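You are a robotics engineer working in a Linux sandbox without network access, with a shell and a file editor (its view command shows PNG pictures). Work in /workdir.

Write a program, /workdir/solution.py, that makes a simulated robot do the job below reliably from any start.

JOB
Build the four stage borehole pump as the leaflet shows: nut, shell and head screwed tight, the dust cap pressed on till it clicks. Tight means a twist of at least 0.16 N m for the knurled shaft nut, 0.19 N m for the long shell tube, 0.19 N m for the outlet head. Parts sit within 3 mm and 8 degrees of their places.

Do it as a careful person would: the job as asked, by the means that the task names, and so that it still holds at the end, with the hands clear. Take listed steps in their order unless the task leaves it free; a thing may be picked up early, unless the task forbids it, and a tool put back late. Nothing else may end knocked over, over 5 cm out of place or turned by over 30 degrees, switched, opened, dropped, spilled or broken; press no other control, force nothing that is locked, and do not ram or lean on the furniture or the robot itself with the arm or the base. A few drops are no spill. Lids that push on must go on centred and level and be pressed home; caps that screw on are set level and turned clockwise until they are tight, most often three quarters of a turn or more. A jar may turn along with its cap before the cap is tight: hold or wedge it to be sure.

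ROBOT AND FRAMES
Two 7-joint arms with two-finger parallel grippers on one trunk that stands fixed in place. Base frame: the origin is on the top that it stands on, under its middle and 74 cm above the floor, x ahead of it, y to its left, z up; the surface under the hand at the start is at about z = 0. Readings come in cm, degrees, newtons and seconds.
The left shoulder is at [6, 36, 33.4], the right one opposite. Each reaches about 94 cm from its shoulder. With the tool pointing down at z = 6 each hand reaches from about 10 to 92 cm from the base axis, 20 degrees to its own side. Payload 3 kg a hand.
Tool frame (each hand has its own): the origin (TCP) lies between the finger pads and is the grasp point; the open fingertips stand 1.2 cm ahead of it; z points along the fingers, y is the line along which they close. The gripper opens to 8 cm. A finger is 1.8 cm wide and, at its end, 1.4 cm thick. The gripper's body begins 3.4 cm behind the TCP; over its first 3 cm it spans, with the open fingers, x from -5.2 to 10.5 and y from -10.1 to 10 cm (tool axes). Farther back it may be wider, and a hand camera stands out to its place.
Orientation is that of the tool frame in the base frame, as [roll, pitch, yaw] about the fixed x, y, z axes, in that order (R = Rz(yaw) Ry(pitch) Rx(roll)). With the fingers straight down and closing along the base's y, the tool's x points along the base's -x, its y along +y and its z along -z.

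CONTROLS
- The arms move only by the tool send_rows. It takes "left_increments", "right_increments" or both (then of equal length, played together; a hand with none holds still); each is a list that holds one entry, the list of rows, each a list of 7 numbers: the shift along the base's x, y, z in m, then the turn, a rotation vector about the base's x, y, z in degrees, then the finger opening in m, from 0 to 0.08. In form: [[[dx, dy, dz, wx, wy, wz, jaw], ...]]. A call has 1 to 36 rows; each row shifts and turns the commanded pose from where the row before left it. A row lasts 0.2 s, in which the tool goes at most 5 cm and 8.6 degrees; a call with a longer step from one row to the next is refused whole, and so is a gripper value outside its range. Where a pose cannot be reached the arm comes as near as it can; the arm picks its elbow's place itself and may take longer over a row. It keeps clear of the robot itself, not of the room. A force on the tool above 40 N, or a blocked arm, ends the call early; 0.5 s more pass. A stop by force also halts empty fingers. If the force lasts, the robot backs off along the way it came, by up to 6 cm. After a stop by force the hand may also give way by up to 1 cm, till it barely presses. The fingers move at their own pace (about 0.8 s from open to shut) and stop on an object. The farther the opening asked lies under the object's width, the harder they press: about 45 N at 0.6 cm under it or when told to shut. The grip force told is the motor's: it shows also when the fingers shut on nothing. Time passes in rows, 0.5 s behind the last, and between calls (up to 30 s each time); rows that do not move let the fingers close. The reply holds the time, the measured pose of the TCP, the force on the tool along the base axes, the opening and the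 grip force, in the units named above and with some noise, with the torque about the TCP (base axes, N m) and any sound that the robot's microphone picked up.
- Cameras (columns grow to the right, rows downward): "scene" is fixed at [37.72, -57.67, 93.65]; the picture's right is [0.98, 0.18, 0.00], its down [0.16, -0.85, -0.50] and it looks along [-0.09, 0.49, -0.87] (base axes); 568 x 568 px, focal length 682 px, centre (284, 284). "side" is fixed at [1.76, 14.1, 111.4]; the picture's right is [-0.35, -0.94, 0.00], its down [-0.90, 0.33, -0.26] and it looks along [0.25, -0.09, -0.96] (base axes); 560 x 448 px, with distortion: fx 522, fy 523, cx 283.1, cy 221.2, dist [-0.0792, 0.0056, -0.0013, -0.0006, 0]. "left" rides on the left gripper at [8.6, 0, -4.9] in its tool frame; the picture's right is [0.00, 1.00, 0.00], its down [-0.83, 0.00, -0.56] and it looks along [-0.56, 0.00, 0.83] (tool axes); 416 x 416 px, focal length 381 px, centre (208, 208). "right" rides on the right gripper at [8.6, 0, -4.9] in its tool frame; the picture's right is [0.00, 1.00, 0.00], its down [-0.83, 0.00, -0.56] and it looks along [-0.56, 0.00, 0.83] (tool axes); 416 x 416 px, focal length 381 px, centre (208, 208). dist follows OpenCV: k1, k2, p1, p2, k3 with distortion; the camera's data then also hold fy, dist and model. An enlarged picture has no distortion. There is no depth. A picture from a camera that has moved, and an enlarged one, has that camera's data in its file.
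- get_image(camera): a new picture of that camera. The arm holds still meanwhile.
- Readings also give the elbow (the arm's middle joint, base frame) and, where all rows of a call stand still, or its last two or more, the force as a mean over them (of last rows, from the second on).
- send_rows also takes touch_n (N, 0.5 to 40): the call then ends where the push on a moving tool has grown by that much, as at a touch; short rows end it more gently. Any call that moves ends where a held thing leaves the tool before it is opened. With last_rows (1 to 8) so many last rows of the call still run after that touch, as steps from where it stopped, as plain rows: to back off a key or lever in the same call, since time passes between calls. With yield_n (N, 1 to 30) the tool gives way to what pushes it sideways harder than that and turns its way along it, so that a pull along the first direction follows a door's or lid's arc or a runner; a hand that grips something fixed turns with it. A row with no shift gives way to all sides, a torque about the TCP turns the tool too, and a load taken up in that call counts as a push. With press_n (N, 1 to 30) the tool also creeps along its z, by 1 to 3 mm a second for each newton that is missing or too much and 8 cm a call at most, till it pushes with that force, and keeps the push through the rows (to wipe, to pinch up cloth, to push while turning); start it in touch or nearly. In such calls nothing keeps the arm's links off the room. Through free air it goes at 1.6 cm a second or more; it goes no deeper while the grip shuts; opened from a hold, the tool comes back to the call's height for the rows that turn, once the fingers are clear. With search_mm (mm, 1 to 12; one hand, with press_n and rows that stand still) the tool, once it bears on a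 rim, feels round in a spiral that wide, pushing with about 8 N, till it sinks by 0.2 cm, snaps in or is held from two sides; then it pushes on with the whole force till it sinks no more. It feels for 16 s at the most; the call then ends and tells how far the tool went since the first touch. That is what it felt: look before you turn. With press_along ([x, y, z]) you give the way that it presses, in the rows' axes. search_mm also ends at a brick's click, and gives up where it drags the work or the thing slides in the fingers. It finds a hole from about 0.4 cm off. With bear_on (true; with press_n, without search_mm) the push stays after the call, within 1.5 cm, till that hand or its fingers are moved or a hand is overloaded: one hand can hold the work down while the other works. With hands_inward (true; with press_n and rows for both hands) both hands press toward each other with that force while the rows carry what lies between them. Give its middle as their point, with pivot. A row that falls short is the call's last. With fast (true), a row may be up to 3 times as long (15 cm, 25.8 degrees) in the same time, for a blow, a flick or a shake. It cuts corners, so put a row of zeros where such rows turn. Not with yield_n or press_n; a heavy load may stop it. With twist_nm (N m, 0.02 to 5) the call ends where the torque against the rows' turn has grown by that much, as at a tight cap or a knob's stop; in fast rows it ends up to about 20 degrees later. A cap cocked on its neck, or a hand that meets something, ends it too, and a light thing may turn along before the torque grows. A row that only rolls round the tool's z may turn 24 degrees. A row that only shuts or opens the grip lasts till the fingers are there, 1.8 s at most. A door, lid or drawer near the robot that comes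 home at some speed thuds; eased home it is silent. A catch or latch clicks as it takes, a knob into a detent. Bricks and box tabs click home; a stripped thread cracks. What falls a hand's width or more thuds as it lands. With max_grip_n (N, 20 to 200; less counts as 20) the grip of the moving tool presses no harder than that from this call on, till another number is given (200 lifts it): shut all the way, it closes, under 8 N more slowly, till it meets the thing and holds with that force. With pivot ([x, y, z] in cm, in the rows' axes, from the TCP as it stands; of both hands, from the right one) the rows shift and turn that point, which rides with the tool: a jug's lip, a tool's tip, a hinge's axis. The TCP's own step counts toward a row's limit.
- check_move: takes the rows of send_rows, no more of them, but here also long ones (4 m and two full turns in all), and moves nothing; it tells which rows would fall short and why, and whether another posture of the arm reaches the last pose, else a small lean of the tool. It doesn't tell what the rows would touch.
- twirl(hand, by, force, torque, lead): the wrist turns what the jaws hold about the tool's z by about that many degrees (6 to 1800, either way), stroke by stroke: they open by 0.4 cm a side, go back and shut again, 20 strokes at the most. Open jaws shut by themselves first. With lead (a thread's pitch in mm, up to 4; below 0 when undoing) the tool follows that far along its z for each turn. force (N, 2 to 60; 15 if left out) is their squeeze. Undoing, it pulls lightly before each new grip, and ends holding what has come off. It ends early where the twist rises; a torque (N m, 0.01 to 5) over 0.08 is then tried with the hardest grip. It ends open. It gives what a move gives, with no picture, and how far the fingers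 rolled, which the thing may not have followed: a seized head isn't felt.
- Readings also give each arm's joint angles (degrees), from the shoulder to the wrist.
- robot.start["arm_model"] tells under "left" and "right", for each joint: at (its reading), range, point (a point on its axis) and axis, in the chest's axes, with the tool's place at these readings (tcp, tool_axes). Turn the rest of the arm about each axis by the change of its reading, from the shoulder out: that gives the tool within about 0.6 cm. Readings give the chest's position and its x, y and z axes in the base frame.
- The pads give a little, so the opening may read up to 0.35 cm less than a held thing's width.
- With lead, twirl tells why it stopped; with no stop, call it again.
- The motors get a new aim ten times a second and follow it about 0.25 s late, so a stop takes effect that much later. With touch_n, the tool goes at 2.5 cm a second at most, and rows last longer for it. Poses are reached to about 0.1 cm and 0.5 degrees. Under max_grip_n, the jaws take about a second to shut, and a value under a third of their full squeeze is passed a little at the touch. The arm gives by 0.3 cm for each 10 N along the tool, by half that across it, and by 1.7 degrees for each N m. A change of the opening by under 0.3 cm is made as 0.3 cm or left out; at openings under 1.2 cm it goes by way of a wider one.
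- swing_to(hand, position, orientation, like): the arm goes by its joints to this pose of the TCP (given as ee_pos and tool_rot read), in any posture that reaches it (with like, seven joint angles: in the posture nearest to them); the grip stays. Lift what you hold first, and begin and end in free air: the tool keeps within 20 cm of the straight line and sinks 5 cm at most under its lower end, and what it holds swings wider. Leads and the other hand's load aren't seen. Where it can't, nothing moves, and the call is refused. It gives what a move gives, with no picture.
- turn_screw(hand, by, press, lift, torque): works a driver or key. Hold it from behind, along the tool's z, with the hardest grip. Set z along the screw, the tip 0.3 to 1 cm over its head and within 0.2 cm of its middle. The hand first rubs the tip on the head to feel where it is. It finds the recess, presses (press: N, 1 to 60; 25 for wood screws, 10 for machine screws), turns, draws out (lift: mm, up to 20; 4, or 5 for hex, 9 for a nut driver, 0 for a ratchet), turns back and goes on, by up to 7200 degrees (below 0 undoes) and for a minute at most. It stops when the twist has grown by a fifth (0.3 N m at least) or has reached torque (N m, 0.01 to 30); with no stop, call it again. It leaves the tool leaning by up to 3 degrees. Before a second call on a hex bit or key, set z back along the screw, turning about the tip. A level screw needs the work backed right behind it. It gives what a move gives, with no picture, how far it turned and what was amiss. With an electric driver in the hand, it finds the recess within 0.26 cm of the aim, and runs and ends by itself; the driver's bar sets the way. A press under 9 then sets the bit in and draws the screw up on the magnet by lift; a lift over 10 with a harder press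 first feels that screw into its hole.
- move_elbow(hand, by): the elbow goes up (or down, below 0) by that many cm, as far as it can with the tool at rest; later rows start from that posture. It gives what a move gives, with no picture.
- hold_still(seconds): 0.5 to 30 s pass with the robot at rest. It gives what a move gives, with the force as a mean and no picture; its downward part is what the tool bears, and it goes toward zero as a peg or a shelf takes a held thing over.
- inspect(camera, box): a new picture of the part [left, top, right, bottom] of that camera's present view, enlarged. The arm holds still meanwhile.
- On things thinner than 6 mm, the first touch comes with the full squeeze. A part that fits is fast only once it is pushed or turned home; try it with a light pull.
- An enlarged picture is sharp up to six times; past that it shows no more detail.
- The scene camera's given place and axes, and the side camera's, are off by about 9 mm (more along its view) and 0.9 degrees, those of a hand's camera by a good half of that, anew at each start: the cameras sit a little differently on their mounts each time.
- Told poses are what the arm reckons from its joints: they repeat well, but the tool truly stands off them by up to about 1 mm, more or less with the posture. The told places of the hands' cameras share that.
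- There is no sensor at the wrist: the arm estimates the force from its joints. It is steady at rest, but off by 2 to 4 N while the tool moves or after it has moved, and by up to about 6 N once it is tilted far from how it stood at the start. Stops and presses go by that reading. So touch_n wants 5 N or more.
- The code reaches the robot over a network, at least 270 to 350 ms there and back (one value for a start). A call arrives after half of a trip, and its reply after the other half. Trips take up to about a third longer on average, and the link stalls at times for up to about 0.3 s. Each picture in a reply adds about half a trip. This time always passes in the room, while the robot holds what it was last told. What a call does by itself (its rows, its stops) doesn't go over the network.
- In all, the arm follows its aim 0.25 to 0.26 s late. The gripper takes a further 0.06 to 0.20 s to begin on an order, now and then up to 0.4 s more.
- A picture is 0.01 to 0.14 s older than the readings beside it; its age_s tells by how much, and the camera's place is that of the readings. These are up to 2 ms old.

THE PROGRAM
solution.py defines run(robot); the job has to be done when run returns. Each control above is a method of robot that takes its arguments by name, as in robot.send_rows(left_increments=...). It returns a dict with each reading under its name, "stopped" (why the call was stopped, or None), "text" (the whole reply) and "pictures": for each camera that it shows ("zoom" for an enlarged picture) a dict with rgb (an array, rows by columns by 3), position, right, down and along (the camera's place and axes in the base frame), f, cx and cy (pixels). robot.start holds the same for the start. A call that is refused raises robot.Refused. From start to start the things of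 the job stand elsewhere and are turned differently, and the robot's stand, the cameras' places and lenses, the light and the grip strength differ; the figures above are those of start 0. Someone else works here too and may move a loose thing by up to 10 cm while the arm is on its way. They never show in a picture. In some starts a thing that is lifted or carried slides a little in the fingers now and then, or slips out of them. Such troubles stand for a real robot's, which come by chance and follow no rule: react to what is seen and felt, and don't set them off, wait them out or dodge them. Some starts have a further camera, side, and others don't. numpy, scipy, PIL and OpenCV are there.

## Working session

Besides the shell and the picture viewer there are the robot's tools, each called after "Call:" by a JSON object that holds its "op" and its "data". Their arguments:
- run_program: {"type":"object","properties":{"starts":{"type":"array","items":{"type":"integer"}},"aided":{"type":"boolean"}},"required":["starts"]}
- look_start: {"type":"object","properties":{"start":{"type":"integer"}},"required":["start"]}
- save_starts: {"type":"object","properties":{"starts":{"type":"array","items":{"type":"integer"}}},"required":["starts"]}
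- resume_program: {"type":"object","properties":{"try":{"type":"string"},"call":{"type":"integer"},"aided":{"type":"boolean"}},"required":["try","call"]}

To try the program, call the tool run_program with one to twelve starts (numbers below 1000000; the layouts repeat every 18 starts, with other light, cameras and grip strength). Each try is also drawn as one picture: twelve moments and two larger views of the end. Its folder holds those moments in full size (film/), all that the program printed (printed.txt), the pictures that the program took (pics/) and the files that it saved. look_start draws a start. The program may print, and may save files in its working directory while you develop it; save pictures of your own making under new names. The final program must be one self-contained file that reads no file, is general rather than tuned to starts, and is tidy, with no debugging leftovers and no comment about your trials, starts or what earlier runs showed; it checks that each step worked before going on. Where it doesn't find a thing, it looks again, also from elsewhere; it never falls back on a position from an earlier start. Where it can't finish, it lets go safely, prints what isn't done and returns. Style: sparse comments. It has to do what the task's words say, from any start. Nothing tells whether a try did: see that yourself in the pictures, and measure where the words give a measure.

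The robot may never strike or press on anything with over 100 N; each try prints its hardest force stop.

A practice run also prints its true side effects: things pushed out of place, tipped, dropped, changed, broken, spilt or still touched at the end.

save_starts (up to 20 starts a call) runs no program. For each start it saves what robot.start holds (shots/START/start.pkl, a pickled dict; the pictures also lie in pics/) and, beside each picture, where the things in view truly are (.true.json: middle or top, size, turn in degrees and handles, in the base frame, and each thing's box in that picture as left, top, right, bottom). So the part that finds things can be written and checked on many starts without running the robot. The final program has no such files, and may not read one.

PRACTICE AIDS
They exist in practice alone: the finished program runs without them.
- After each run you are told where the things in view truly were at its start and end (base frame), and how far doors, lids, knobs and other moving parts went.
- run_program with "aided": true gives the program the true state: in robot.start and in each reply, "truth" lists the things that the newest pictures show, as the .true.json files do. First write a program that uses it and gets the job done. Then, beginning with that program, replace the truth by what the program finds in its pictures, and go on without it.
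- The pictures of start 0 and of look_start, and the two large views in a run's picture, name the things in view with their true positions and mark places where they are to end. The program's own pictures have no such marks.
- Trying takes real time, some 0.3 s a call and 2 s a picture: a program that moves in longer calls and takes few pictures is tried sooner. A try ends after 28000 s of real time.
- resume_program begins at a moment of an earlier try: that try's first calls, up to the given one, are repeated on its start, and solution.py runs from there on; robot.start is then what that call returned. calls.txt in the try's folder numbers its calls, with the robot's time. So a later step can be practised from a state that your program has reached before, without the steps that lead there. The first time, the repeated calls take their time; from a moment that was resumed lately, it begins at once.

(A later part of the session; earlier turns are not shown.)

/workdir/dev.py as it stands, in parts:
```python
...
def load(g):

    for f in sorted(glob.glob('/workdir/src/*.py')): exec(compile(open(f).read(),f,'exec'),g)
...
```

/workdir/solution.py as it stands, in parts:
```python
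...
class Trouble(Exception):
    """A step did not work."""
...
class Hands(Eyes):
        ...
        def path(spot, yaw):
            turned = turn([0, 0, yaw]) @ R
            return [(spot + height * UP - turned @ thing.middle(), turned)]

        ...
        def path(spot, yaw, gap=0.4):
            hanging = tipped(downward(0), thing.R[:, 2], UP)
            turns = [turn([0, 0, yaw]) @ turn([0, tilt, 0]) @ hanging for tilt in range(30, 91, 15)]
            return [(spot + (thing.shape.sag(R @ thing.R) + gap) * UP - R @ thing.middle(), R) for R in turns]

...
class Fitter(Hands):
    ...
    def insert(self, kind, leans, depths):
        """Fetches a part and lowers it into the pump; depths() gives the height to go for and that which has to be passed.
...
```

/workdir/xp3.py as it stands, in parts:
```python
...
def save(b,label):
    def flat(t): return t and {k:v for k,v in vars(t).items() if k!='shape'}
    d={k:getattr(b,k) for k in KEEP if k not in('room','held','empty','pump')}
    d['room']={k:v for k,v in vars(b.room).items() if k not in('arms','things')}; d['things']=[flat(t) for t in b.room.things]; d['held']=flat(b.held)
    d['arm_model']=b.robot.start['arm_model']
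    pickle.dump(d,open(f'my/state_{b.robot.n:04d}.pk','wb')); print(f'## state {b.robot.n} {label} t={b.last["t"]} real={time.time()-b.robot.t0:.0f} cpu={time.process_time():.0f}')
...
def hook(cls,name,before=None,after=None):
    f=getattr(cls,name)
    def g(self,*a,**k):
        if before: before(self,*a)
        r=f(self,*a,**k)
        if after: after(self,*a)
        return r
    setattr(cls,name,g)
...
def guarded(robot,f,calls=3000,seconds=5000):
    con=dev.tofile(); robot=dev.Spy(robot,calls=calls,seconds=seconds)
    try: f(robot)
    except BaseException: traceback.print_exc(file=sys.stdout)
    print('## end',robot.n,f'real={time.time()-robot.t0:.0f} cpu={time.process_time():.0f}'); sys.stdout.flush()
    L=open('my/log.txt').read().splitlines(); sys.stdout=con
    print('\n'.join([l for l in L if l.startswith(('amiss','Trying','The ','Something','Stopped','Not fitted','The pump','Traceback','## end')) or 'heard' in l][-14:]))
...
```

View /tmp/m.png

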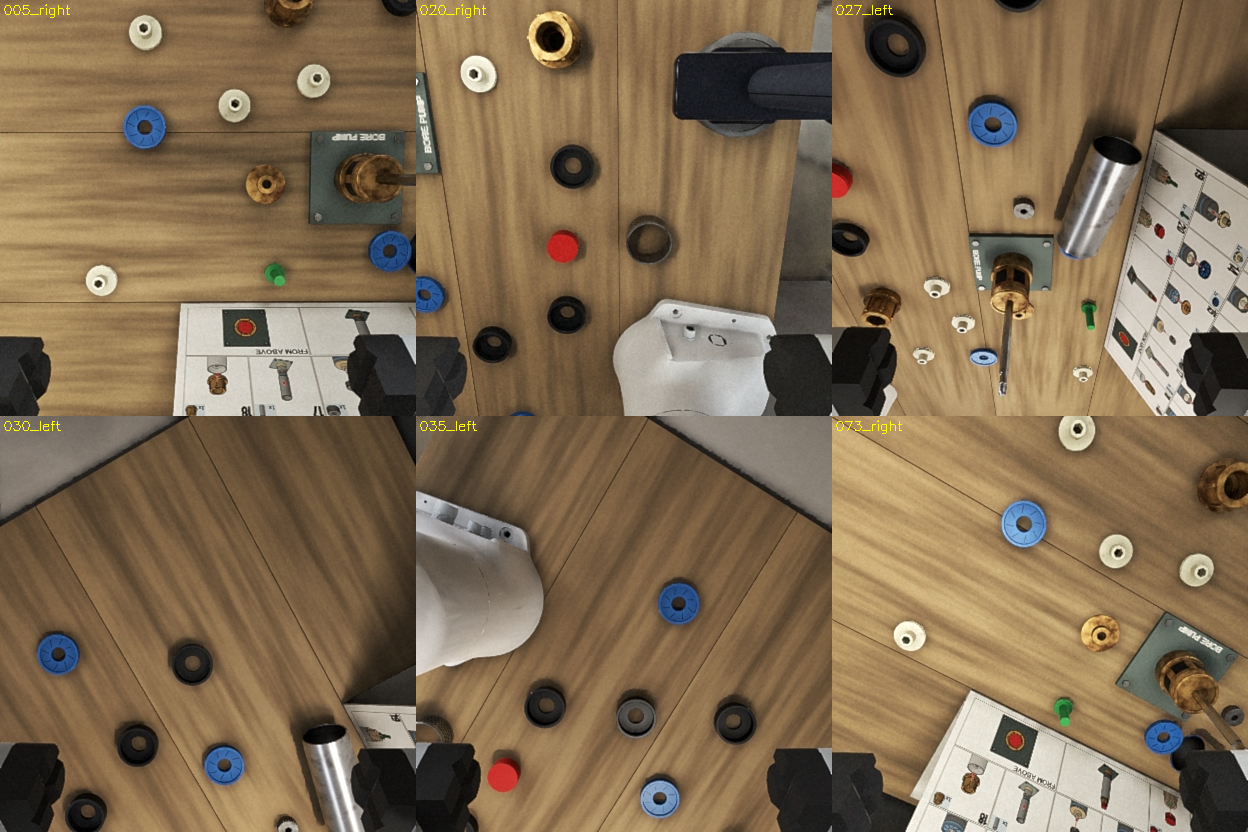

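```bash
cd /workdir; cat keep/full.py; cat xp3.py | head -40; sed -n 1,238p src/f_bot.py
```

```text
import sys; sys.path.insert(0,'/workdir')
import dev; dev.load(globals()); exec(open('/workdir/xp3.py').read())
# development harness: logs, state snapshots and truth beside the real program
import pickle,time,traceback
np.set_printoptions(precision=2,suppress=True,linewidth=170)
KEEP=('mount','base','base_yaw','phase','hand','held','fitted','span','aim','jaw','load','room','axis','yaw','pump')
LONG={'sleeve':'sleeve','bowl':'bowl','impeller':'impeller','diffuser':'diffuser','bearing':'bearing','nut':'nut','tube':'tube','head':'head','valve':'valve','cap':'cap'}
def save(b,label):
    def flat(t): return t and {k:v for k,v in vars(t).items() if k!='shape'}
    d={k:getattr(b,k) for k in KEEP if k not in('room','held','empty','pump')}
    d['room']={k:v for k,v in vars(b.room).items() if k not in('arms','things')}; d['things']=[flat(t) for t in b.room.things]; d['held']=flat(b.held)
    d['arm_model']=b.robot.start['arm_model']
    pickle.dump(d,open(f'my/state_{b.robot.n:04d}.pk','wb')); print(f'## state {b.robot.n} {label} t={b.last["t"]} real={time.time()-b.robot.t0:.0f} cpu={time.process_time():.0f}')
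def restore(robot,f):
    d=pickle.load(open(f,'rb')); robot.start['arm_model']=d.pop('arm_model'); b=Fitter(robot)
    def thing(t):
        if t: u=Thing(t['kind'],t['p'],t['R']); vars(u).update(t); return u
    vars(b.room).update(d.pop('room')); b.room.things=[thing(t) for t in d.pop('things')]; b.held=thing(d.pop('held')); vars(b).update(d)
    b.note(b.fitted); return b
def tr(b,kind,near=None):
    T=[t for t in getattr(b.robot,'__dict__').get('truth') or [] if kind in t['name'] and 'centre' in t]
    if near is not None: T=sorted(T,key=lambda t:np.linalg.norm(t['centre']-near))[:1]
    for t in T: print('    TRUE',t['name'],t['centre'],t['yaw'],t.get('tilt'),t.get('foot_top_z'))
def hook(cls,name,before=None,after=None):
    f=getattr(cls,name)
    def g(self,*a,**k):
        if before: before(self,*a)
        r=f(self,*a,**k)
        if after: after(self,*a)
        return r
    setattr(cls,name,g)
def tag(b,kind,*a): b.robot.tag=kind; save(b,kind)
hook(Fitter,'insert',tag); hook(Fitter,'unscrew_tube',lambda b:tag(b,'unscrew'))
hook(Eyes,'study',None,lambda b,g:tr(b,g.kind,g.middle()))
hook(Fitter,'measure',None,lambda b,kind,seat,high:tr(b,kind,b.base[b.hand]+(seat+SHAPES[kind].height/2)*UP))
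hook(Hands,'in_hand',None,lambda b,p:b.held.kind in('tube','impeller') and tr(b,b.held.kind,b.pose(b.hand)[0]))
hook(Hands,'take',lambda b,t,g:t.kind=='tube' and print('    tube end',t.R[:,2]))
_Trouble=Trouble.__init__
def guarded(robot,f,calls=3000,seconds=5000):
    con=dev.tofile(); robot=dev.Spy(robot,calls=calls,seconds=seconds)
    try: f(robot)
    except BaseException: traceback.print_exc(file=sys.stdout)
# ---------------------------------------------------------------- motion

SWING_APART = 9.5


def strain(arm, q):
    """How awkward postures are."""
    tight = np.maximum(20 - np.minimum(q - arm.low, arm.high - q), 0)
    stretch = np.maximum(STRAIGHT_ELBOW + 30 - q[..., 3], 0)
    return ((tight ** 2).sum(-1) + stretch ** 2) / 200 + (np.abs(q[..., 2]) + np.abs(q[..., 4])) / 60 + (q[..., 4] / 60) ** 2


class Body:
    """The robot, its last readings and what it knows of the room."""

    def __init__(self, robot):
        self.robot = robot
        self.last = robot.start
        self.arms = {hand: Arm(robot.start, hand) for hand in HANDS}
        self.room = Room(self.arms)
        self.aim = {hand: self.pose(hand) for hand in HANDS}
        self.jaw = {hand: self.width(hand) for hand in HANDS}
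        self.load = dict.fromkeys(HANDS)
        self.stations, self.events = {}, []
        for hand in HANDS:
            self.room.admit(self.balls(hand, self.joints(hand)))
        self.parked = {'left': np.array([0, -32, 0, 115, 0, 90, -20.0]), 'right': np.array([-40, -30, 0, 136, 0, 74, 0.0])}

    def pose(self, hand):
        return (np.array(self.last[hand + '_ee_pos']),
                Rotation.from_euler('xyz', self.last[hand + '_tool_rot'], degrees=True).as_matrix())

    def joints(self, hand):
        return np.array(self.last[hand + '_joint angles'])

    def width(self, hand):
        return self.last[hand + '_grip_width']

    def twist(self, hand):
        return self.last[hand + '_wrist_torque'][2]

    def balls(self, hand, q):
        p, R, links = self.arms[hand].shape(q)
        return np.vstack([links, placed(hand_balls(self.width(hand), self.load[hand]), p, R)])

    def call(self, name, **arguments):
        try:
            self.last = getattr(self.robot, name)(**arguments)
        except self.robot.Refused as refusal:
            raise Trouble(f'{name} was refused: {refusal}') from None
        for line in self.last['text'].splitlines():
            if line.startswith('heard') or 'leant on' in line:
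                self.events.append(line)
                print(line.capitalize() + '.')
        return self.last

    def rows(self, hand, rows, **options):
        """Plays rows of shift (cm) and turn; returns why they were stopped, or None."""
        for first in range(0, len(rows), 36):
            part = np.array(rows[first:first + 36], float)
            sent = [[*(row[:3] / 100).tolist(), *row[3:].tolist(), min(self.jaw[hand], 8) / 100] for row in part]
            reply = self.call('send_rows', **{hand + '_increments': [sent]}, **options)
            p, R = self.aim[hand]
            for row in part:
                p, R = p + row[:3], turn(row[3:]) @ R
            short = 'press_n' not in options and np.linalg.norm(p - self.pose(hand)[0]) > 1
            self.aim[hand] = self.pose(hand) if reply['stopped'] or short or 'press_n' in options else (p, R)
            if reply['stopped'] or short:
                return reply['stopped'] or f'the {hand} hand fell short'
        return None

    def steps(self, hand, p, R=None, step=3.0):
        p0, R0 = self.aim[hand]
        shift, swing = p - p0, np.zeros(3) if R is None else rotvec(R @ R0.T)
        count = int(max(np.linalg.norm(shift) / step, np.linalg.norm(swing) / 8)) + 1
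        return [np.r_[shift, swing] / count] * count

    def line(self, hand, p, R=None, step=3.0, **options):
        return self.rows(hand, self.steps(hand, p, R, step), **options)

    def trim(self, hand, p, R):
        """Works off what the arm lacks of a pose."""
        for _ in range(3):
            at, turned = self.pose(hand)
            if np.linalg.norm(p - at) < 0.045 and np.linalg.norm(rotvec(R @ turned.T)) < 0.35:
                return
            self.line(hand, self.aim[hand][0] + 0.8 * (p - at), turn(0.8 * rotvec(R @ turned.T)) @ self.aim[hand][1])

    def grip(self, hand, opening, **options):
        self.jaw[hand] = opening
        self.rows(hand, [np.zeros(6)], **options)
        return self.width(hand)

    def gaps(self, hand, q, skip=None, opening=None, alone=False):
        """Clearance of postures, overall and to the other arm; alone takes that one as parked."""
        other = HANDS[hand == 'left']
        balls = self.balls(other, self.parked[other] if alone else self.joints(other))
        tool = hand_balls(self.width(hand) if opening is None else opening, self.load[hand])
        return self.room.gap(hand, np.atleast_2d(q), tool, balls, skip)

    def postures(self, hand, p, R, need=0.5, **options):
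        """Clear postures for a pose, the best first, with their costs."""
        arm = self.arms[hand]
        q = arm.postures(p, R, 2.0)
        q = q[np.argsort(strain(arm, q))]
        for batch in filter(len, (q[:24], q[24::3])):
            gap, apart = self.gaps(hand, batch, **options)
            cost = strain(arm, batch) + 0.3 * np.maximum(3 - gap, 0) + 2 * np.maximum(1 - gap, 0) + 0.1 * np.maximum(SWING_APART - apart, 0)
            order = [i for i in np.argsort(cost) if gap[i] > need]
            if order:
                return batch[order], cost[order]
        return q[:0], np.zeros(0)

    def clear(self, hand, q, margin, apart=0.0):
        """Whether a run of postures keeps a margin, of which less is asked near ends that are tight themselves."""
        gap, between = self.gaps(hand, q)
        travel = np.abs(q - q[0]).max(1)
        ends = np.minimum(gap[0] + travel / 30, gap[-1] + (travel[-1] - travel) / 30) - 0.3
        return bool((gap >= np.minimum(margin, ends)).all() and between.min() > apart)

    def clear_swing(self, hand, a, b, margin, shunned):
        if any(np.abs(end - q).max() < 4 for q in shunned for end in (a, b)):
            return False
        q = np.linspace(a, b, int(np.abs(b - a).max() / 2.5) + 3)
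        p, R, _ = self.arms[hand].shape(q)
        if (np.linalg.norm(p - np.linspace(p[0], p[-1], len(p)), axis=1).max() > 16 or p[:, 2].min() < min(p[[0, -1], 2]) - 3
                or R[:, 2, 2].max() > R[[0, -1], 2, 2].max() + 0.25):
            return False
        return self.clear(hand, q, margin, SWING_APART) and self.clear(hand, self.arms[hand].levelled(q), margin, SWING_APART - 2)

    def waypoints(self, hand):
        if hand not in self.stations:
            arm, found = self.arms[hand], []
            for reach, bearing, z, yaw in itertools.product((36, 52), range(-110, 111, 22), (15, 26, 40), (-70, 0, 70)):
                q = arm.postures(arm.shoulder * [1, 1, 0] + reach * heading(bearing) + z * UP, downward(bearing + yaw))
                if len(q):
                    elbow = arm.frames(q)[0][:, 3, 1]
                    found.append(q[np.argmin(strain(arm, q) + 0.3 * np.maximum(elbow - self.room.wall_y + 12, 0))])
            self.stations[hand] = np.array(found)
        return self.stations[hand]

    def escapes(self, hand, q, margin, tries):
        """A tree of clear straight ways from q, as postures and the index of each one's parent."""
        arm, chance = self.arms[hand], np.random.default_rng(tries)
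        p, R, _ = arm.shape(q)
        out, home = unit((p - arm.shoulder) * [1, 1, 0]), unit(([36, arm.shoulder[1] / 4, 0] - p) * [1, 1, 0])
        shifts = [8 * UP, 16 * UP, 26 * UP, 10 * out + 5 * UP, 14 * out + 18 * UP, -10 * R[:, 2] + 2 * UP, -12 * out + 8 * UP]
        shifts += [length * home + rise * UP for length, rise in ((7, 3), (14, 2), (14, 8), (22, 5), (22, 16), (30, 12))]
        if self.load[hand] is not None:
            shifts += [8 * heading(bearing) for bearing in range(0, 360, 60)]
        nodes, parents, scores = [q], [None], [0.0]
        for i in range(len(shifts) + tries):
            if i < len(shifts):
                parent, shift, swing = 0, shifts[i], np.zeros(3)
            else:
                parent = int(np.argmax(scores + chance.normal(0, 4, len(scores))))
                shift, swing = chance.normal(0, 7, 3) + 3 * UP, chance.normal(0, 1, 3) * [8, 8, 20]
            p, R, _ = arm.shape(nodes[parent])
            way = arm.follow(nodes[parent], p + shift, turn(swing) @ R)
            if way is not None and self.clear(hand, way, margin):
                gap, apart = self.gaps(hand, way[-1])
                if gap[0] > margin:
                    nodes.append(way[-1])
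                    parents.append(parent)
                    scores.append(min(gap[0], 6) + min(apart[0], 14) - strain(arm, way[-1]))
        return nodes, parents

    def route(self, hand, goal, margin, tries, shunned):
        """Legs (straight or not, posture) to the goal, by a lazy search over waypoints; None if there is no way."""
        arm, start = self.arms[hand], self.joints(hand)
        way = arm.follow(start, *arm.shape(goal)[:2]) if np.abs(goal - start).max() < 45 else None
        if way is not None and np.abs(way[-1] - goal).max() < 12 and self.clear(hand, way, margin):
            return [(True, goal)]
        if self.clear_swing(hand, start, goal, margin, shunned):
            return [(False, goal)]
        (exits, after), (entries, before) = (self.escapes(hand, q, margin, tries) for q in (start, goal))
        stations, end = self.waypoints(hand), len(exits)
        nodes = np.vstack([*exits, *entries, stations[self.gaps(hand, stations)[0] > margin]])
        straight = {(a, b) for b, a in enumerate(after) if b} | {(end + a, end + b) for a, b in enumerate(before) if a}
        cost = np.linalg.norm((nodes[:, None] - nodes) * [1, 1, 0.8, 1, 0.5, 0.5, 0.3], axis=-1) + 20
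        if self.load[hand] is not None:
            cost += 4 * np.maximum(arm.shape(nodes)[0][:, 2] - 18, 0)
        usable = np.flatnonzero(self.gaps(hand, nodes)[1] > SWING_APART)
        queue, reached = [(0.0, 0.0, [0])], set()
        for _ in range(600):
            while queue and queue[0][2][-1] in reached:
                heapq.heappop(queue)
            if not queue:
                break
            _, spent, path = heapq.heappop(queue)
            node = path[-1]
            if node and tuple(path[-2:]) not in straight and not self.clear_swing(hand, *nodes[path[-2:]], margin, shunned):
                continue
            if node == end:
                return [(leg in straight, nodes[leg[1]]) for leg in zip(path, path[1:])]
            reached.add(node)
            for other in {b for a, b in straight if a == node} | set(usable if node in usable else ()):
                total = spent + cost[node, other]
                heapq.heappush(queue, (total + 1.3 * cost[other, end] * (other != end), total, path + [int(other)]))
        return None

    def swing(self, hand, q):
        p, R, _ = self.arms[hand].shape(q)
        angles = Rotation.from_matrix(R).as_euler('xyz', degrees=True)
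        stopped = self.call('swing_to', hand=hand, position=p.tolist(), orientation=angles.tolist(), like=q.tolist())['stopped']
        self.aim[hand] = self.pose(hand) if stopped else (p, R)
        return stopped

    def travel(self, hand, goal):
        """Follows a route, and plans anew where the elbow has drifted or a swing is refused."""
        shunned = []
        for _ in range(10):
            for margin, tries in ((2.0, 0), (2.0, 40), (0.7, 0), (0.7, 120)):
                route = self.route(hand, goal, margin, tries, shunned)
                if route:
                    break
            else:
                break
            for straight, q in route:
                if not straight and not self.clear_swing(hand, self.joints(hand), q, 0.7 * margin, shunned):
                    print('replanned')  # dev
                    break
                try:
                    stopped = self.line(hand, *self.arms[hand].shape(q)[:2]) if straight else self.swing(hand, q)
                except Trouble:
                    shunned += [q] + [self.joints(hand)] * (len(shunned) > 0)
                    break
                if stopped:
                    raise Trouble(stopped)
            else:
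                return
        raise Trouble(f'no clear way for the {hand} arm')

    def park(self, hand):
        if np.abs(self.joints(hand) - self.parked[hand]).max() > 12:
            self.travel(hand, self.parked[hand])
```

```bash
cd /workdir/runs/062_start248/pics; ls *_left.png *_right.png | tr '\n' ' '; echo; ls *_zoom.png | wc -l
```

```text
000_left.png 000_right.png 005_right.png 009_right.png 012_right.png 016_right.png 020_right.png 027_left.png 030_left.png 035_left.png 074_right.png 092_right.png 1002_left.png 1026_left.png 1037_left.png 103_right.png 1055_right.png 1067_left.png 1077_right.png 1080_right.png 1092_left.png 1096_right.png 1111_right.png 1121_right.png 1135_left.png 1141_right.png 1148_right.png 1159_right.png 1175_left.png 1190_left.png 119_right.png 1203_right.png 1209_right.png 1225_left.png 1241_left.png 1254_left.png 140_right.png 173_right.png 208_right.png 242_right.png 271_left.png 298_left.png 319_right.png 322_right.png 336_right.png 348_right.png 360_right.png 364_left.png 375_left.png 388_right.png 400_right.png 411_left.png 415_left.png 432_right.png 448_right.png 458_left.png 481_right.png 498_left.png 515_right.png 531_left.png 547_left.png 558_left.png 572_right.png 584_left.png 594_right.png 597_right.png 611_left.png 622_right.png 638_right.png 654_right.png 664_left.png 670_right.png 680_right.png 696_right.png 713_left.png 723_left.png 741_right.png 747_right.png 763_left.png 780_left.png 790_left.png 800_left.png 819_right.png 831_left.png 841_right.png 844_right.png 849_left.png 860_right.png 878_right.png 888_right.png 894_left.png 899_right.png 909_right.png 921_right.png 933_left.png 949_left.png 964_right.png 970_right.png 987_left.png 
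220
```

```bash
cd /workdir; cat > keep/full2.py <<'E'
import sys; sys.path.insert(0,'/workdir')
import dev; dev.load(globals()); exec(open('/workdir/xp3.py').read())
_ti=Trouble.__init__
def ti(self,*a): print('!! Trouble',*a); _ti(self,*a)
Trouble.__init__=ti
hook(Eyes,'search',lambda b,*a:save(b,'search'))
_run=run
def run(robot): guarded(robot,_run,calls=LIMIT)
LIMIT=330
E
cp keep/full2.py solution.py; cat keep/full.py | tail -5; cat xp3.py | tail -8
```

```text
import sys; sys.path.insert(0,'/workdir')
import dev; dev.load(globals()); exec(open('/workdir/xp3.py').read())
    con=dev.tofile(); robot=dev.Spy(robot,calls=calls,seconds=seconds)
    try: f(robot)
    except BaseException: traceback.print_exc(file=sys.stdout)
    print('## end',robot.n,f'real={time.time()-robot.t0:.0f} cpu={time.process_time():.0f}'); sys.stdout.flush()
    L=open('my/log.txt').read().splitlines(); sys.stdout=con
    print('\n'.join([l for l in L if l.startswith(('amiss','Trying','The ','Something','Stopped','Not fitted','The pump','Traceback','## end')) or 'heard' in l][-14:]))
_run=run
def run(robot): guarded(robot,_run)
```

Call:
{"op": "run_program", "data": {"starts": [243,248], "aided": true}}

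```text
start 243: the program ran to its end; ended at 0 s after 0 calls; force stops 0; side effects: none; picture: runs/063_start243/film.png
truly, at the start (base frame, cm): strainer sleeve middle [8.7, 17.5, 1.4], turned -60.0 degrees; stage bowl middle [17.5, 8.7, 0.8], turned 126.0 degrees; stage impeller middle [30.0, -10.5, 0.9], turned 28.0 degrees; diffuser plate middle [26.5, 47.4, 0.5], turned 165.0 degrees; stage bowl middle [29.2, 32.9, 0.8], turned -11.0 degrees; stage impeller middle [50.9, -26.7, 0.9], turned -158.0 degrees; diffuser plate middle [37.2, 25.4, 0.5], turned -149.0 degrees; stage bowl middle [19.1, 28.3, 0.8], turned -95.0 degrees; stage impeller middle [21.7, -20.8, 0.9], turned -143.0 degrees; diffuser plate middle [47.3, 8.3, 0.5], turned -166.0 degrees; stage bowl middle [40.0, 38.5, 0.8], turned -2.0 degrees; stage impeller middle [27.2, -1.3, 0.9], turned 170.0 degrees; diffuser plate middle [32.5, -21.0, 0.5], turned -75.0 degrees; top bearing middle [39.2, -6.8, 0.7], turned 70.0 degrees; check valve middle [49.9, -5.6, 2.1], turned -156.0 degrees; knurled shaft nut middle [40.2, 14.2, 0.6], turned -30.0 degrees
truly, at the end (base frame, cm): strainer sleeve middle [8.7, 17.5, 1.4], turned -60.0 degrees; stage bowl middle [17.5, 8.7, 0.8], turned 126.0 degrees; stage impeller middle [30.0, -10.5, 0.9], turned 28.0 degrees; diffuser plate middle [26.5, 47.4, 0.5], turned 165.0 degrees; stage bowl middle [29.2, 32.9, 0.8], turned -11.0 degrees; stage impeller middle [50.9, -26.7, 0.9], turned -158.0 degrees; diffuser plate middle [37.2, 25.4, 0.5], turned -149.0 degrees; stage bowl middle [19.1, 28.3, 0.8], turned -95.0 degrees; stage impeller middle [21.7, -20.8, 0.9], turned -143.0 degrees; diffuser plate middle [47.3, 8.3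, 0.5], turned -166.0 degrees; stage bowl middle [40.0, 38.5, 0.8], turned -2.0 degrees; stage impeller middle [27.2, -1.3, 0.9], turned 170.0 degrees; diffuser plate middle [32.5, -21.0, 0.5], turned -75.0 degrees; top bearing middle [39.2, -6.8, 0.7], turned 70.0 degrees; check valve middle [49.9, -5.6, 2.1], turned -156.0 degrees; knurled shaft nut middle [40.2, 14.2, 0.6], turned -30.0 degrees
## end 0 real=2 cpu=1
Traceback (most recent call last):
Traceback (most recent call last):
Traceback (most recent call last):
Traceback (most recent call last):
Traceback (most recent call last):
Traceback (most recent call last):
Traceback (most recent call last):
Traceback (most recent call last):
Traceback (most recent call last):
Traceback (most recent call last):
Traceback (most recent call last):
Traceback (most recent call last):
## end 0 real=0 cpu=1

start 248: the program ran to its end; ended at 0 s after 0 calls; force stops 0; side effects: none; picture: runs/063_start248/film.png
truly, at the start (base frame, cm): strainer sleeve middle [16.6, -10.9, 1.4], turned -38.0 degrees; stage bowl middle [12.7, 2.7, 0.8], turned 89.0 degrees; stage impeller middle [22.9, -2.0, 0.9], turned 6.0 degrees; diffuser plate middle [48.0, 9.4, 0.5], turned -123.0 degrees; stage bowl middle [57.3, 23.6, 0.8], turned -3.0 degrees; stage impeller middle [29.5, 8.4, 0.9], turned -158.0 degrees; diffuser plate middle [19.2, 12.6, 0.5], turned -123.0 degrees; stage bowl middle [39.3, 31.3, 0.8], turned 128.0 degrees; stage impeller middle [8.1, -21.3, 0.9], turned 71.0 degrees; diffuser plate middle [34.4, -50.0, 0.5], turned -74.0 degrees; stage bowl middle [38.2, 8.1, 0.8], turned -65.0 degrees; stage impeller middle [6.2, -12.3, 0.9], turned 41.0 degrees; diffuser plate middle [39.8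, -37.4, 0.5], turned 142.0 degrees; top bearing middle [24.6, -23.8, 0.7], turned 17.0 degrees; check valve middle [32.0, -25.6, 2.1], turned -31.0 degrees; knurled shaft nut middle [21.4, 20.6, 0.6], turned -65.0 degrees
truly, at the end (base frame, cm): strainer sleeve middle [16.6, -10.9, 1.4], turned -38.0 degrees; stage bowl middle [12.7, 2.7, 0.8], turned 89.0 degrees; stage impeller middle [22.9, -2.0, 0.9], turned 6.0 degrees; diffuser plate middle [48.0, 9.4, 0.5], turned -123.0 degrees; stage bowl middle [57.3, 23.6, 0.8], turned -3.0 degrees; stage impeller middle [29.5, 8.4, 0.9], turned -158.0 degrees; diffuser plate middle [19.2, 12.6, 0.5], turned -123.0 degrees; stage bowl middle [39.3, 31.3, 0.8], turned 128.0 degrees; stage impeller middle [8.1, -21.3, 0.9], turned 71.0 degrees; diffuser plate middle [34.4, -50.0, 0.5], turned -74.0 degrees; stage bowl middle [38.2, 8.1, 0.8], turned -65.0 degrees; stage impeller middle [6.2, -12.3, 0.9], turned 41.0 degrees; diffuser plate middle [39.8, -37.4, 0.5], turned 142.0 degrees; top bearing middle [24.6, -23.8, 0.7], turned 17.0 degrees; check valve middle [32.0, -25.6, 2.1], turned -31.0 degrees; knurled shaft nut middle [21.4, 20.6, 0.6], turned -65.0 degrees
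## end 0 real=2 cpu=1
Traceback (most recent call last):
Traceback (most recent call last):
Traceback (most recent call last):
Traceback (most recent call last):
Traceback (most recent call last):
Traceback (most recent call last):
Traceback (most recent call last):
Traceback (most recent call last):
Traceback (most recent call last):
Traceback (most recent call last):
Traceback (most recent call last):
Traceback (most recent call last):
## end 0 real=0 cpu=1
```

```bash
cd /workdir; sed -i '/^_run=run$/d' keep/full2.py; cp keep/full2.py solution.py; cat solution.py
```

```text
import sys; sys.path.insert(0,'/workdir')
import dev; dev.load(globals()); exec(open('/workdir/xp3.py').read())
_ti=Trouble.__init__
def ti(self,*a): print('!! Trouble',*a); _ti(self,*a)
Trouble.__init__=ti
hook(Eyes,'search',lambda b,*a:save(b,'search'))
def run(robot): guarded(robot,_run,calls=LIMIT)
LIMIT=330
```

Call:
{"op": "run_program", "data": {"starts": [243,248], "aided": true}}

```text
start 243: the program ran to its end; ended at 498 s after 166 calls; force stops 0; side effects: none; picture: runs/064_start243/film.png
truly, at the start (base frame, cm): strainer sleeve middle [8.7, 17.5, 1.4], turned -60.0 degrees; stage bowl middle [17.5, 8.7, 0.8], turned 126.0 degrees; stage impeller middle [30.0, -10.5, 0.9], turned 28.0 degrees; diffuser plate middle [26.5, 47.4, 0.5], turned 165.0 degrees; stage bowl middle [29.2, 32.9, 0.8], turned -11.0 degrees; stage impeller middle [50.9, -26.7, 0.9], turned -158.0 degrees; diffuser plate middle [37.2, 25.4, 0.5], turned -149.0 degrees; stage bowl middle [19.1, 28.3, 0.8], turned -95.0 degrees; stage impeller middle [21.7, -20.8, 0.9], turned -143.0 degrees; diffuser plate middle [47.3, 8.3, 0.5], turned -166.0 degrees; stage bowl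 middle [40.0, 38.5, 0.8], turned -2.0 degrees; stage impeller middle [27.2, -1.3, 0.9], turned 170.0 degrees; diffuser plate middle [32.5, -21.0, 0.5], turned -75.0 degrees; top bearing middle [39.2, -6.8, 0.7], turned 70.0 degrees; check valve middle [49.9, -5.6, 2.1], turned -156.0 degrees; knurled shaft nut middle [40.2, 14.2, 0.6], turned -30.0 degrees
truly, at the end (base frame, cm): strainer sleeve middle [8.7, 17.5, 1.4], turned -60.0 degrees; stage bowl middle [17.5, 8.7, 0.8], turned 126.0 degrees; stage impeller middle [30.0, -10.5, 0.9], turned 28.0 degrees; diffuser plate middle [26.5, 47.4, 0.5], turned 165.0 degrees; stage bowl middle [29.2, 32.9, 0.8], turned -11.0 degrees; stage impeller middle [50.9, -26.7, 0.9], turned -158.0 degrees; diffuser plate middle [37.2, 25.4, 0.5], turned -149.0 degrees; stage bowl middle [19.1, 28.3, 0.8], turned -95.0 degrees; stage impeller middle [21.7, -20.8, 0.9], turned -143.0 degrees; diffuser plate middle [47.3, 8.3, 0.5], turned -166.0 degrees; stage bowl middle [40.0, 38.5, 0.8], turned -2.0 degrees; stage impeller middle [27.2, -1.3, 0.9], turned 170.0 degrees; diffuser plate middle [32.5, -21.0, 0.5], turned -75.0 degrees; top bearing middle [39.2, -6.8, 0.7], turned 70.0 degrees; check valve middle [49.9, -5.6, 2.1], turned -156.0 degrees; knurled shaft nut middle [40.2, 14.2, 0.6], turned -30.0 degrees
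Stopped: the missing tube is nowhere to be seen.
Traceback (most recent call last):
Not fitted: sleeve, bowl, impeller, diffuser, bowl, impeller, diffuser, bowl, impeller, diffuser, bowl, impeller, diffuser, bearing, nut, tube, head, valve, cap.
## end 166 real=524 cpu=275

start 248: the program ran to its end; ended at 649 s after 330 calls; force stops 0; side effects: bp bowl is still touched; picture: runs/064_start248/film.png
truly, at the start (base frame, cm): strainer sleeve middle [16.6, -10.9, 1.4], turned -38.0 degrees; stage bowl middle [12.7, 2.7, 0.8], turned 89.0 degrees; stage impeller middle [22.9, -2.0, 0.9], turned 6.0 degrees; diffuser plate middle [48.0, 9.4, 0.5], turned -123.0 degrees; stage bowl middle [57.3, 23.6, 0.8], turned -3.0 degrees; stage impeller middle [29.5, 8.4, 0.9], turned -158.0 degrees; diffuser plate middle [19.2, 12.6, 0.5], turned -123.0 degrees; stage bowl middle [39.3, 31.3, 0.8], turned 128.0 degrees; stage impeller middle [8.1, -21.3, 0.9], turned 71.0 degrees; diffuser plate middle [34.4, -50.0, 0.5], turned -74.0 degrees; stage bowl middle [38.2, 8.1, 0.8], turned -65.0 degrees; stage impeller middle [6.2, -12.3, 0.9], turned 41.0 degrees; diffuser plate middle [39.8, -37.4, 0.5], turned 142.0 degrees; top bearing middle [24.6, -23.8, 0.7], turned 17.0 degrees; check valve middle [32.0, -25.6, 2.1], turned -31.0 degrees; knurled shaft nut middle [21.4, 20.6, 0.6], turned -65.0 degrees
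truly, at the end (base frame, cm): strainer sleeve middle [38.5, -6.0, 4.4], turned -66.0 degrees; stage bowl middle [38.5, -6.0, 7.6], turned 69.0 degrees; stage impeller middle [38.5, -6.0, 10.4], turned 32.0 degrees; diffuser plate middle [48.0, 9.4, 0.5], turned -123.0 degrees; stage bowl middle [53.3, 25.2, 6.9], turned -3.0 degrees; stage impeller middle [38.5, -6.0, 8.2], turned 154.0 degrees; diffuser plate middle [19.2, 12.6, 0.5], turned -123.0 degrees; stage bowl middle [38.4, -6.0, 9.8], turned 38.0 degrees; stage impeller middle [8.1, -21.3, 0.9], turned 71.0 degrees; diffuser plate middle [38.5, -6.0, 10.9], turned -4.0 degrees; stage bowl middle [38.2, 8.1, 0.8], turned -65.0 degrees; stage impeller middle [6.2, -12.3, 0.9], turned 41.0 degrees; diffuser plate middle [38.5, -6.0, 8.7], turned -179.0 degrees; top bearing middle [24.6, -23.8, 0.7], turned 17.0 degrees; check valve middle [32.0, -25.6, 2.1], turned -31.0 degrees; knurled shaft nut middle [21.4, 20.6, 0.6], turned -65.0 degrees
The impeller did not stay in the fingers.
The impeller is not where it was seen.
The diffuser is not where it was seen.
Traceback (most recent call last):
## end 330 real=543 cpu=104
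```

```bash
cd /workdir; grep -v 'head pan' runs/064_start243/my/log.txt | grep -E '!!|found|strays|studied|## |REFUSED|TRUE|swing_to l|send_rows l|poses' | cut -c1-220 | sed -n 1,90p
```

```text
  [1] 2.3 send_rows l n7 d[-1.08, 10.84, 15.74] w[1.2, -6.9, -20.0] j8.0  -> [44.63, 36.06, 58.04] [177.8, 6.4, 159.9] F[-0.2, -0.2, -0.5] Tz-0.04 w8.01 0.0
  [19] 35.2 swing_to l dq 0  -> [41.98, 34.49, 31.28] [179.9, 5.7, 90.1] F[0.3, 0.7, 0.9] Tz0.16 w8.01 0.2
  [22] 39.0 swing_to l dq 3  -> [43.44, 41.07, 37.33] [-179.7, -29.1, 59.7] F[-0.5, 1.1, -0.2] Tz-0.08 w8.01 0.1
  [25] 43.1 send_rows l n3 d[-1.59, -6.84, 3.02] w[0.0, 0.1, -0.1] j8.0  -> [41.87, 34.17, 40.37] [-179.8, -29.2, 59.9] F[-0.2, 1.5, 0.5] Tz0.0 w8.01 0.0
  [26] 45.0 swing_to l dq 3  -> [22.56, 41.12, 37.32] [179.7, -29.2, 120.3] F[1.2, 1.0, 0.7] Tz-0.01 w8.01 0.1
  [29] 55.1 swing_to l dq 0  -> [39.41, 22.5, 25.99] [180.0, 0.0, 158.0] F[-0.5, 1.1, 0.8] Tz-0.02 w8.01 0.0
  [30] 58.4 swing_to l dq 2  -> [38.43, 3.53, 21.69] [180.0, 0.0, -134.8] F[-0.9, 1.3, 0.5] Tz0.04 w8.01 0.0
  [33] 63.5 swing_to l dq 2  -> [38.39, 3.58, 34.16] [-179.9, -25.1, 134.9] F[0.5, 1.2, -0.3] Tz0.1 w8.01 0.0
  [36] 68.6 swing_to l dq 1  -> [38.47, 3.55, 21.71] [180.0, 0.1, 44.9] F[-0.6, -0.2, 1.6] Tz0.03 w8.01 0.0
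  [39] 73.5 send_rows l n10 d[-4.22, 9.06, -0.5] w[-23.1, 4.1, 69.1] j8.0  -> [34.27, 12.61, 21.18] [179.9, 22.2, 115.0] F[-0.8, -0.9, -0.5] Tz0.06 w8.01 0.0
  [42] 79.8 swing_to l dq 0  -> [44.58, 36.05, 57.98] [177.7, 6.6, 159.9] F[0.0, 0.9, -1.5] Tz0.04 w8.01 0.1
found 18 Counter({'tube': 1})
## state 54 search t=99.4 real=80 cpu=27
strays tube [(np.float32(0.4), [39.4, 0.5, 2.7], 90), (np.float32(0.33), [58.3, -23.6, 2.7], 90), (np.float32(0.28), [55.9, -9.5, 6.7], 0), (np.float32(0.26), [26.0, -28.8, 2.7], 90)]
   poses [(1.2, 0.34, 88), (1.2, 0.34, 92), (-1.7, 0.21, 24), (-1.7, 0.21, 24), (-2.3, 0.16, 20), (-2.3, 0.16, 20), (-2.6, 0.14, 10)]
studied tube [39.49  0.41  3.15] tilt 88 to -1 low 0.16 0.34 [True, True]
   poses [(-4.3, 0.15, 20), (-4.3, 0.15, 20), (-4.3, 0.06, 1), (-4.5, 0.05, 18), (-7.6, 0.13, 90), (-11.0, 0.06, 3), (-12.8, 0.21, 84)]
studied tube [ 58.24 -22.67   6.95] tilt 20 to -49 low -0.28 0.15 [True, True]
strays tube [(np.float32(0.37), [45.8, -52.4, 2.7], 90), (np.float32(0.31), [40.4, -58.7, 2.7], 90), (np.float32(0.3), [60.5, -58.6, 2.7], 90), (np.float32(0.29), [36.3, -46.6, 2.7], 90)]
   poses [(-2.3, 0.16, 24), (-2.3, 0.16, 24), (-3.6, 0.13, 89), (-3.8, 0.07, 23), (-4.4, 0.05, 23), (-4.5, 0.09, 3), (-5.1, 0.03, 3)]
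studied tube [ 47.14 -53.5    7.18] tilt 24 to 174 low -0.06 0.16 [True, True]
   poses [(-1.3, 0.18, 90), (-1.3, 0.18, 90), (-2.3, 0.17, 25), (-2.3, 0.17, 25), (-4.6, 0.04, 5), (-4.9, 0.04, 3), (-7.2, 0.11, 26)]
studied tube [ 42.18 -60.74   2.77] tilt 90 to 0 low -0.0 0.18 [True, True]
strays tube [(np.float32(0.4), [26.2, -54.4, 2.7], 90), (np.float32(0.36), [35.7, -50.1, 2.7], 90), (np.float32(0.33), [21.4, -60.4, 2.7], 90), (np.float32(0.32), [5.7, -60.1, 2.7], 90)]
   poses [(-1.9, 0.17, 87), (-1.9, 0.17, 93), (-2.9, 0.16, 20), (-2.9, 0.16, 20), (-3.6, 0.15, 24), (-4.8, 0.05, 3), (-4.9, 0.05, 2)]
studied tube [ 24.03 -54.78   3.28] tilt 87 to -1 low 0.14 0.17 [True, True]
strays tube [(np.float32(0.32), [2.7, 11.1, 2.7], 90), (np.float32(0.29), [19.4, -31.7, 2.7], 90), (np.float32(0.26), [1.0, -24.4, 2.7], 90), (np.float32(0.24), [18.8, 7.2, 2.7], 90)]
!! Trouble the right camera has no view of [ 3. 11.  3.]
   poses [(-2.8, 0.07, 25), (-3.4, 0.1, 90), (-4.9, 0.21, 91), (-4.9, 0.21, 89), (-5.6, 0.05, 5)]
studied tube [1.71 9.21 7.19] tilt 25 to 37 low -0.04 0.07 [True]
!! Trouble the right camera has no view of [ 19. -32.   3.]
   poses [(-2.9, 0.02, 1), (-6.5, 0.07, 22), (-6.5, 0.07, 22), (-12.1, 0.08, 102), (-12.2, 0.08, 79)]
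studied tube [ 20.16 -33.54   6.76] tilt 1 to 102 low 0.02 0.02 [True]
strays tube [(np.float32(0.32), [9.3, 3.4, 2.7], 90), (np.float32(0.3), [-4.9, -10.2, 2.7], 90), (np.float32(0.28), [34.7, 2.2, 2.7], 90), (np.float32(0.28), [-0.0, 10.6, 2.7], 90)]
   poses [(-2.7, 0.14, 19), (-2.9, 0.13, 17), (-3.5, 0.07, 89), (-3.6, 0.1, 3), (-3.9, 0.15, 16), (-4.8, 0.07, 26), (-6.6, 0.28, 89)]
studied tube [11.57  5.31  7.3 ] tilt 19 to -38 low 0.08 0.14 [True, True]
!! Trouble the right camera has no view of [ -5. -10.   3.]
   poses [(-0.1, 0.33, 87), (-3.6, 0.05, 5), (-3.8, 0.16, 20), (-3.8, 0.16, 20), (-7.3, 0.23, 99)]
studied tube [ -6.67 -12.78   2.96] tilt 87 to -91 low -0.12 0.33 [True]
!! Trouble no clear way for the right arm
!! Trouble no clear way for the right arm
!! Trouble no clear way for the right arm
!! Trouble no clear way for the right arm
!! Trouble no clear way for the right arm
!! Trouble no clear way for the right arm
!! Trouble no clear way for the right arm
!! Trouble no clear way for the right arm
strays tube [(np.float32(0.37), [35.5, -8.2, 2.7], 90), (np.float32(0.3), [29.4, 4.0, 2.7], 90), (np.float32(0.27), [41.4, -8.2, 2.7], 90), (np.float32(0.26), [2.5, 10.7, 2.7], 90)]
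   poses [(-3.1, 0.11, 17), (-3.5, 0.15, 91), (-3.6, 0.08, 88), (-3.6, 0.08, 92), (-3.6, 0.15, 89), (-4.3, 0.09, 93), (-4.4, 0.06, 4)]
studied tube [31.83  2.92  7.29] tilt 17 to 23 low 0.07 0.11 [True, True]
strays tube [(np.float32(0.35), [-3.7, -21.6, 2.7], 90), (np.float32(0.29), [13.8, -24.4, 2.7], 90), (np.float32(0.27), [19.1, -31.9, 2.7], 90), (np.float32(0.22), [4.1, -19.8, 2.7], 90)]
!! Trouble the right camera has no view of [ 14. -24.   3.]
   poses [(-0.5, 0.24, 24), (-0.5, 0.24, 24), (-4.6, 0.07, 7), (-7.0, 0.32, 77), (-7.0, 0.32, 103)]
studied tube [ 15.01 -22.81   7.36] tilt 24 to -90 low 0.12 0.24 [True]
strays tube [(np.float32(0.28), [12.7, -22.4, 2.7], 90), (np.float32(0.25), [4.9, -20.0, 2.7], 90), (np.float32(0.24), [16.4, -45.3, 2.7], 90), (np.float32(0.22), [30.0, -31.6, 2.7], 90)]
   poses [(-5.3, 0.04, 21), (-5.4, 0.07, 89), (-5.7, 0.05, 21), (-6.2, 0.02, 1), (-6.8, 0.08, 95), (-6.8, 0.08, 85), (-7.7, 0.29, 97)]
studied tube [  4.07 -20.55   7.5 ] tilt 21 to -86 low 0.26 0.04 [True, True]
strays tube [(np.float32(0.38), [47.2, -51.6, 2.7], 90), (np.float32(0.37), [47.0, -14.0, 2.7], 90), (np.float32(0.35), [69.9, -25.0, 2.7], 90), (np.float32(0.29), [56.0, -15.7, 6.7], 0)]
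   poses [(-2.6, 0.16, 88), (-4.0, 0.07, 27), (-4.2, 0.06, 4), (-5.9, 0.07, 23), (-6.4, 0.14, 90), (-6.4, 0.15, 90), (-7.3, 0.09, 87)]
studied tube [ 47.02 -12.54   2.82] tilt 88 to 1 low -0.12 0.16 [True, True]
strays tube [(np.float32(0.45), [35.4, -48.5, 2.7], 90), (np.float32(0.4), [25.5, -52.9, 2.7], 90), (np.float32(0.39), [16.0, -48.5, 2.7], 90), (np.float32(0.33), [25.5, -58.8, 2.7], 90)]
   poses [(-2.3, 0.18, 18), (-4.1, 0.05, 24), (-4.2, 0.06, 91), (-7.9, 0.15, 5), (-8.0, 0.06, 3), (-15.2, 0.3, 90), (-15.2, 0.3, 90)]
studied tube [ 36.32 -50.65   7.53] tilt 18 to 76 low 0.31 0.18 [True, True]
!! Trouble the missing tube is nowhere to be seen
## end 166 real=524 cpu=275
```

```bash
cd /workdir; grep -v 'head pan' runs/064_start248/my/log.txt | grep -E '!!|found|strays|studied|## |REFUSED|TRUE|^The |located|poses' | cut -c1-220 | sed -n 1,70p
```

```text
found 19 Counter()
## state 54 sleeve t=104.0 real=84 cpu=30
located sleeve [ 16.73 -10.88   1.39] [-0.07  0.05 -0.01] 0.75
    TRUE strainer sleeve [38.5, -6.0, 4.4] -66.0 0 [3.0, 5.8]
## state 86 bowl t=180.5 real=135 cpu=33
located bowl [12.79  2.73  0.84] [-0.03  0.01  0.04] 0.71
    TRUE stage bowl [38.5, -6.0, 7.6] 69.0 0 [6.8, 8.4]
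## state 119 impeller t=241.4 real=182 cpu=39
located impeller [29.67  8.42  0.94] [0.32 0.18 0.03] 0.64
The impeller did not stay in the fingers.
   poses [(-1.5, 0.21, 77), (-3.0, 0.09, 134), (-3.0, 0.09, 134), (-3.0, 0.1, 133), (-3.0, 0.12, 165), (-3.6, 0.1, 92), (-3.8, 0.1, 161)]
studied impeller [32.8   7.15  2.37] tilt 77 to 178 low 0.36 0.21 [False, False]
    TRUE stage impeller [21.2, 7.3, 0.9] -160.0 0 [0.0, 1.8]
## state 139 search t=277.2 real=210 cpu=48
strays impeller [(np.float64(1.04), [21.3, 7.3, 0.9], 0), (np.float32(0.79), [21.6, 7.4, 0.9], 180), (np.float32(0.37), [55.1, 16.4, 1.2], 131), (np.float32(0.3), [43.1, -2.5, 1.2], 131), (np.float32(0.3), [34.7, 1.3, 1.
   poses [(6.7, 0.58, 0), (6.7, 0.58, 1), (6.7, 0.58, 1), (6.6, 0.58, 1), (6.6, 0.58, 1), (6.6, 0.58, 1), (-0.7, 0.22, 167)]
studied impeller [21.29  7.26  0.88] tilt 0 to -180 low -0.03 0.58 [True, True]
    TRUE stage impeller [21.2, 7.3, 0.9] -160.0 0 [0.0, 1.8]
located impeller [21.29  7.25  0.95] [-0.01 -0.    0.04] 0.58
    TRUE stage impeller [38.6, -6.0, 21.1] 152.0 0 [20.2, 22.0]
    TRUE stage impeller [38.5, -6.0, 8.2] 154.0 0 [7.3, 9.1]
## state 178 diffuser t=355.6 real=279 cpu=65
located diffuser [ 39.96 -37.37   0.5 ] [ 0.03 -0.03 -0.01] 0.73
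    TRUE diffuser plate [38.5, -6.0, 8.7] -179.0 0 [8.2, 9.2]
## state 209 bowl t=416.3 real=335 cpu=72
located bowl [39.35 31.4   1.04] [0.02 0.01 0.24] 0.58
    TRUE stage bowl [38.4, -6.0, 9.8] 38.0 0 [9.0, 10.6]
## state 239 impeller t=475.0 real=388 cpu=77
located impeller [22.93 -2.06  1.05] [0.29 0.17 0.15] 0.46
The impeller is not where it was seen.
   poses [(3.5, 0.44, 1), (3.5, 0.44, 1), (3.5, 0.44, 1), (3.5, 0.44, 1), (3.5, 0.44, 1), (3.5, 0.44, 1), (-0.9, 0.23, 106)]
studied impeller [22.95 -2.03  1.08] tilt 1 to -16 low 0.15 0.44 [True, True]
    TRUE stage impeller [22.9, -2.0, 0.9] 6.0 0 [0.0, 1.8]
located impeller [22.97 -2.04  1.09] [ 0.02 -0.01  0.15] 0.52
    TRUE stage impeller [38.6, -6.0, 21.0] 32.0 0 [20.0, 21.9]
    TRUE stage impeller [38.5, -6.0, 10.4] 32.0 0 [9.5, 11.3]
## state 279 diffuser t=545.4 real=453 cpu=89
located diffuser [19.34 12.6   0.75] [ 0.38 -0.06  0.24] 0.49
The diffuser is not where it was seen.
   poses [(4.2, 0.43, 6), (4.2, 0.43, 6), (4.1, 0.42, 6), (4.1, 0.42, 6), (4.1, 0.42, 6), (3.2, 0.42, 175), (3.1, 0.42, 175)]
studied diffuser [19.28 12.64  0.9 ] tilt 6 to 55 low 0.19 0.43 [True, True]
    TRUE diffuser plate [19.2, 12.6, 0.5] -123.0 0 [0.0, 1.0]
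located diffuser [ 34.54 -49.99   0.54] [0.1  0.07 0.04] 0.71
    TRUE diffuser plate [38.5, -6.0, 10.9] -4.0 0 [10.4, 11.4]
## state 316 bowl t=623.4 real=524 cpu=102
located bowl [57.41 23.64  0.79] [-0.11  0.05 -0.01] 0.69
## end 330 real=543 cpu=104
```

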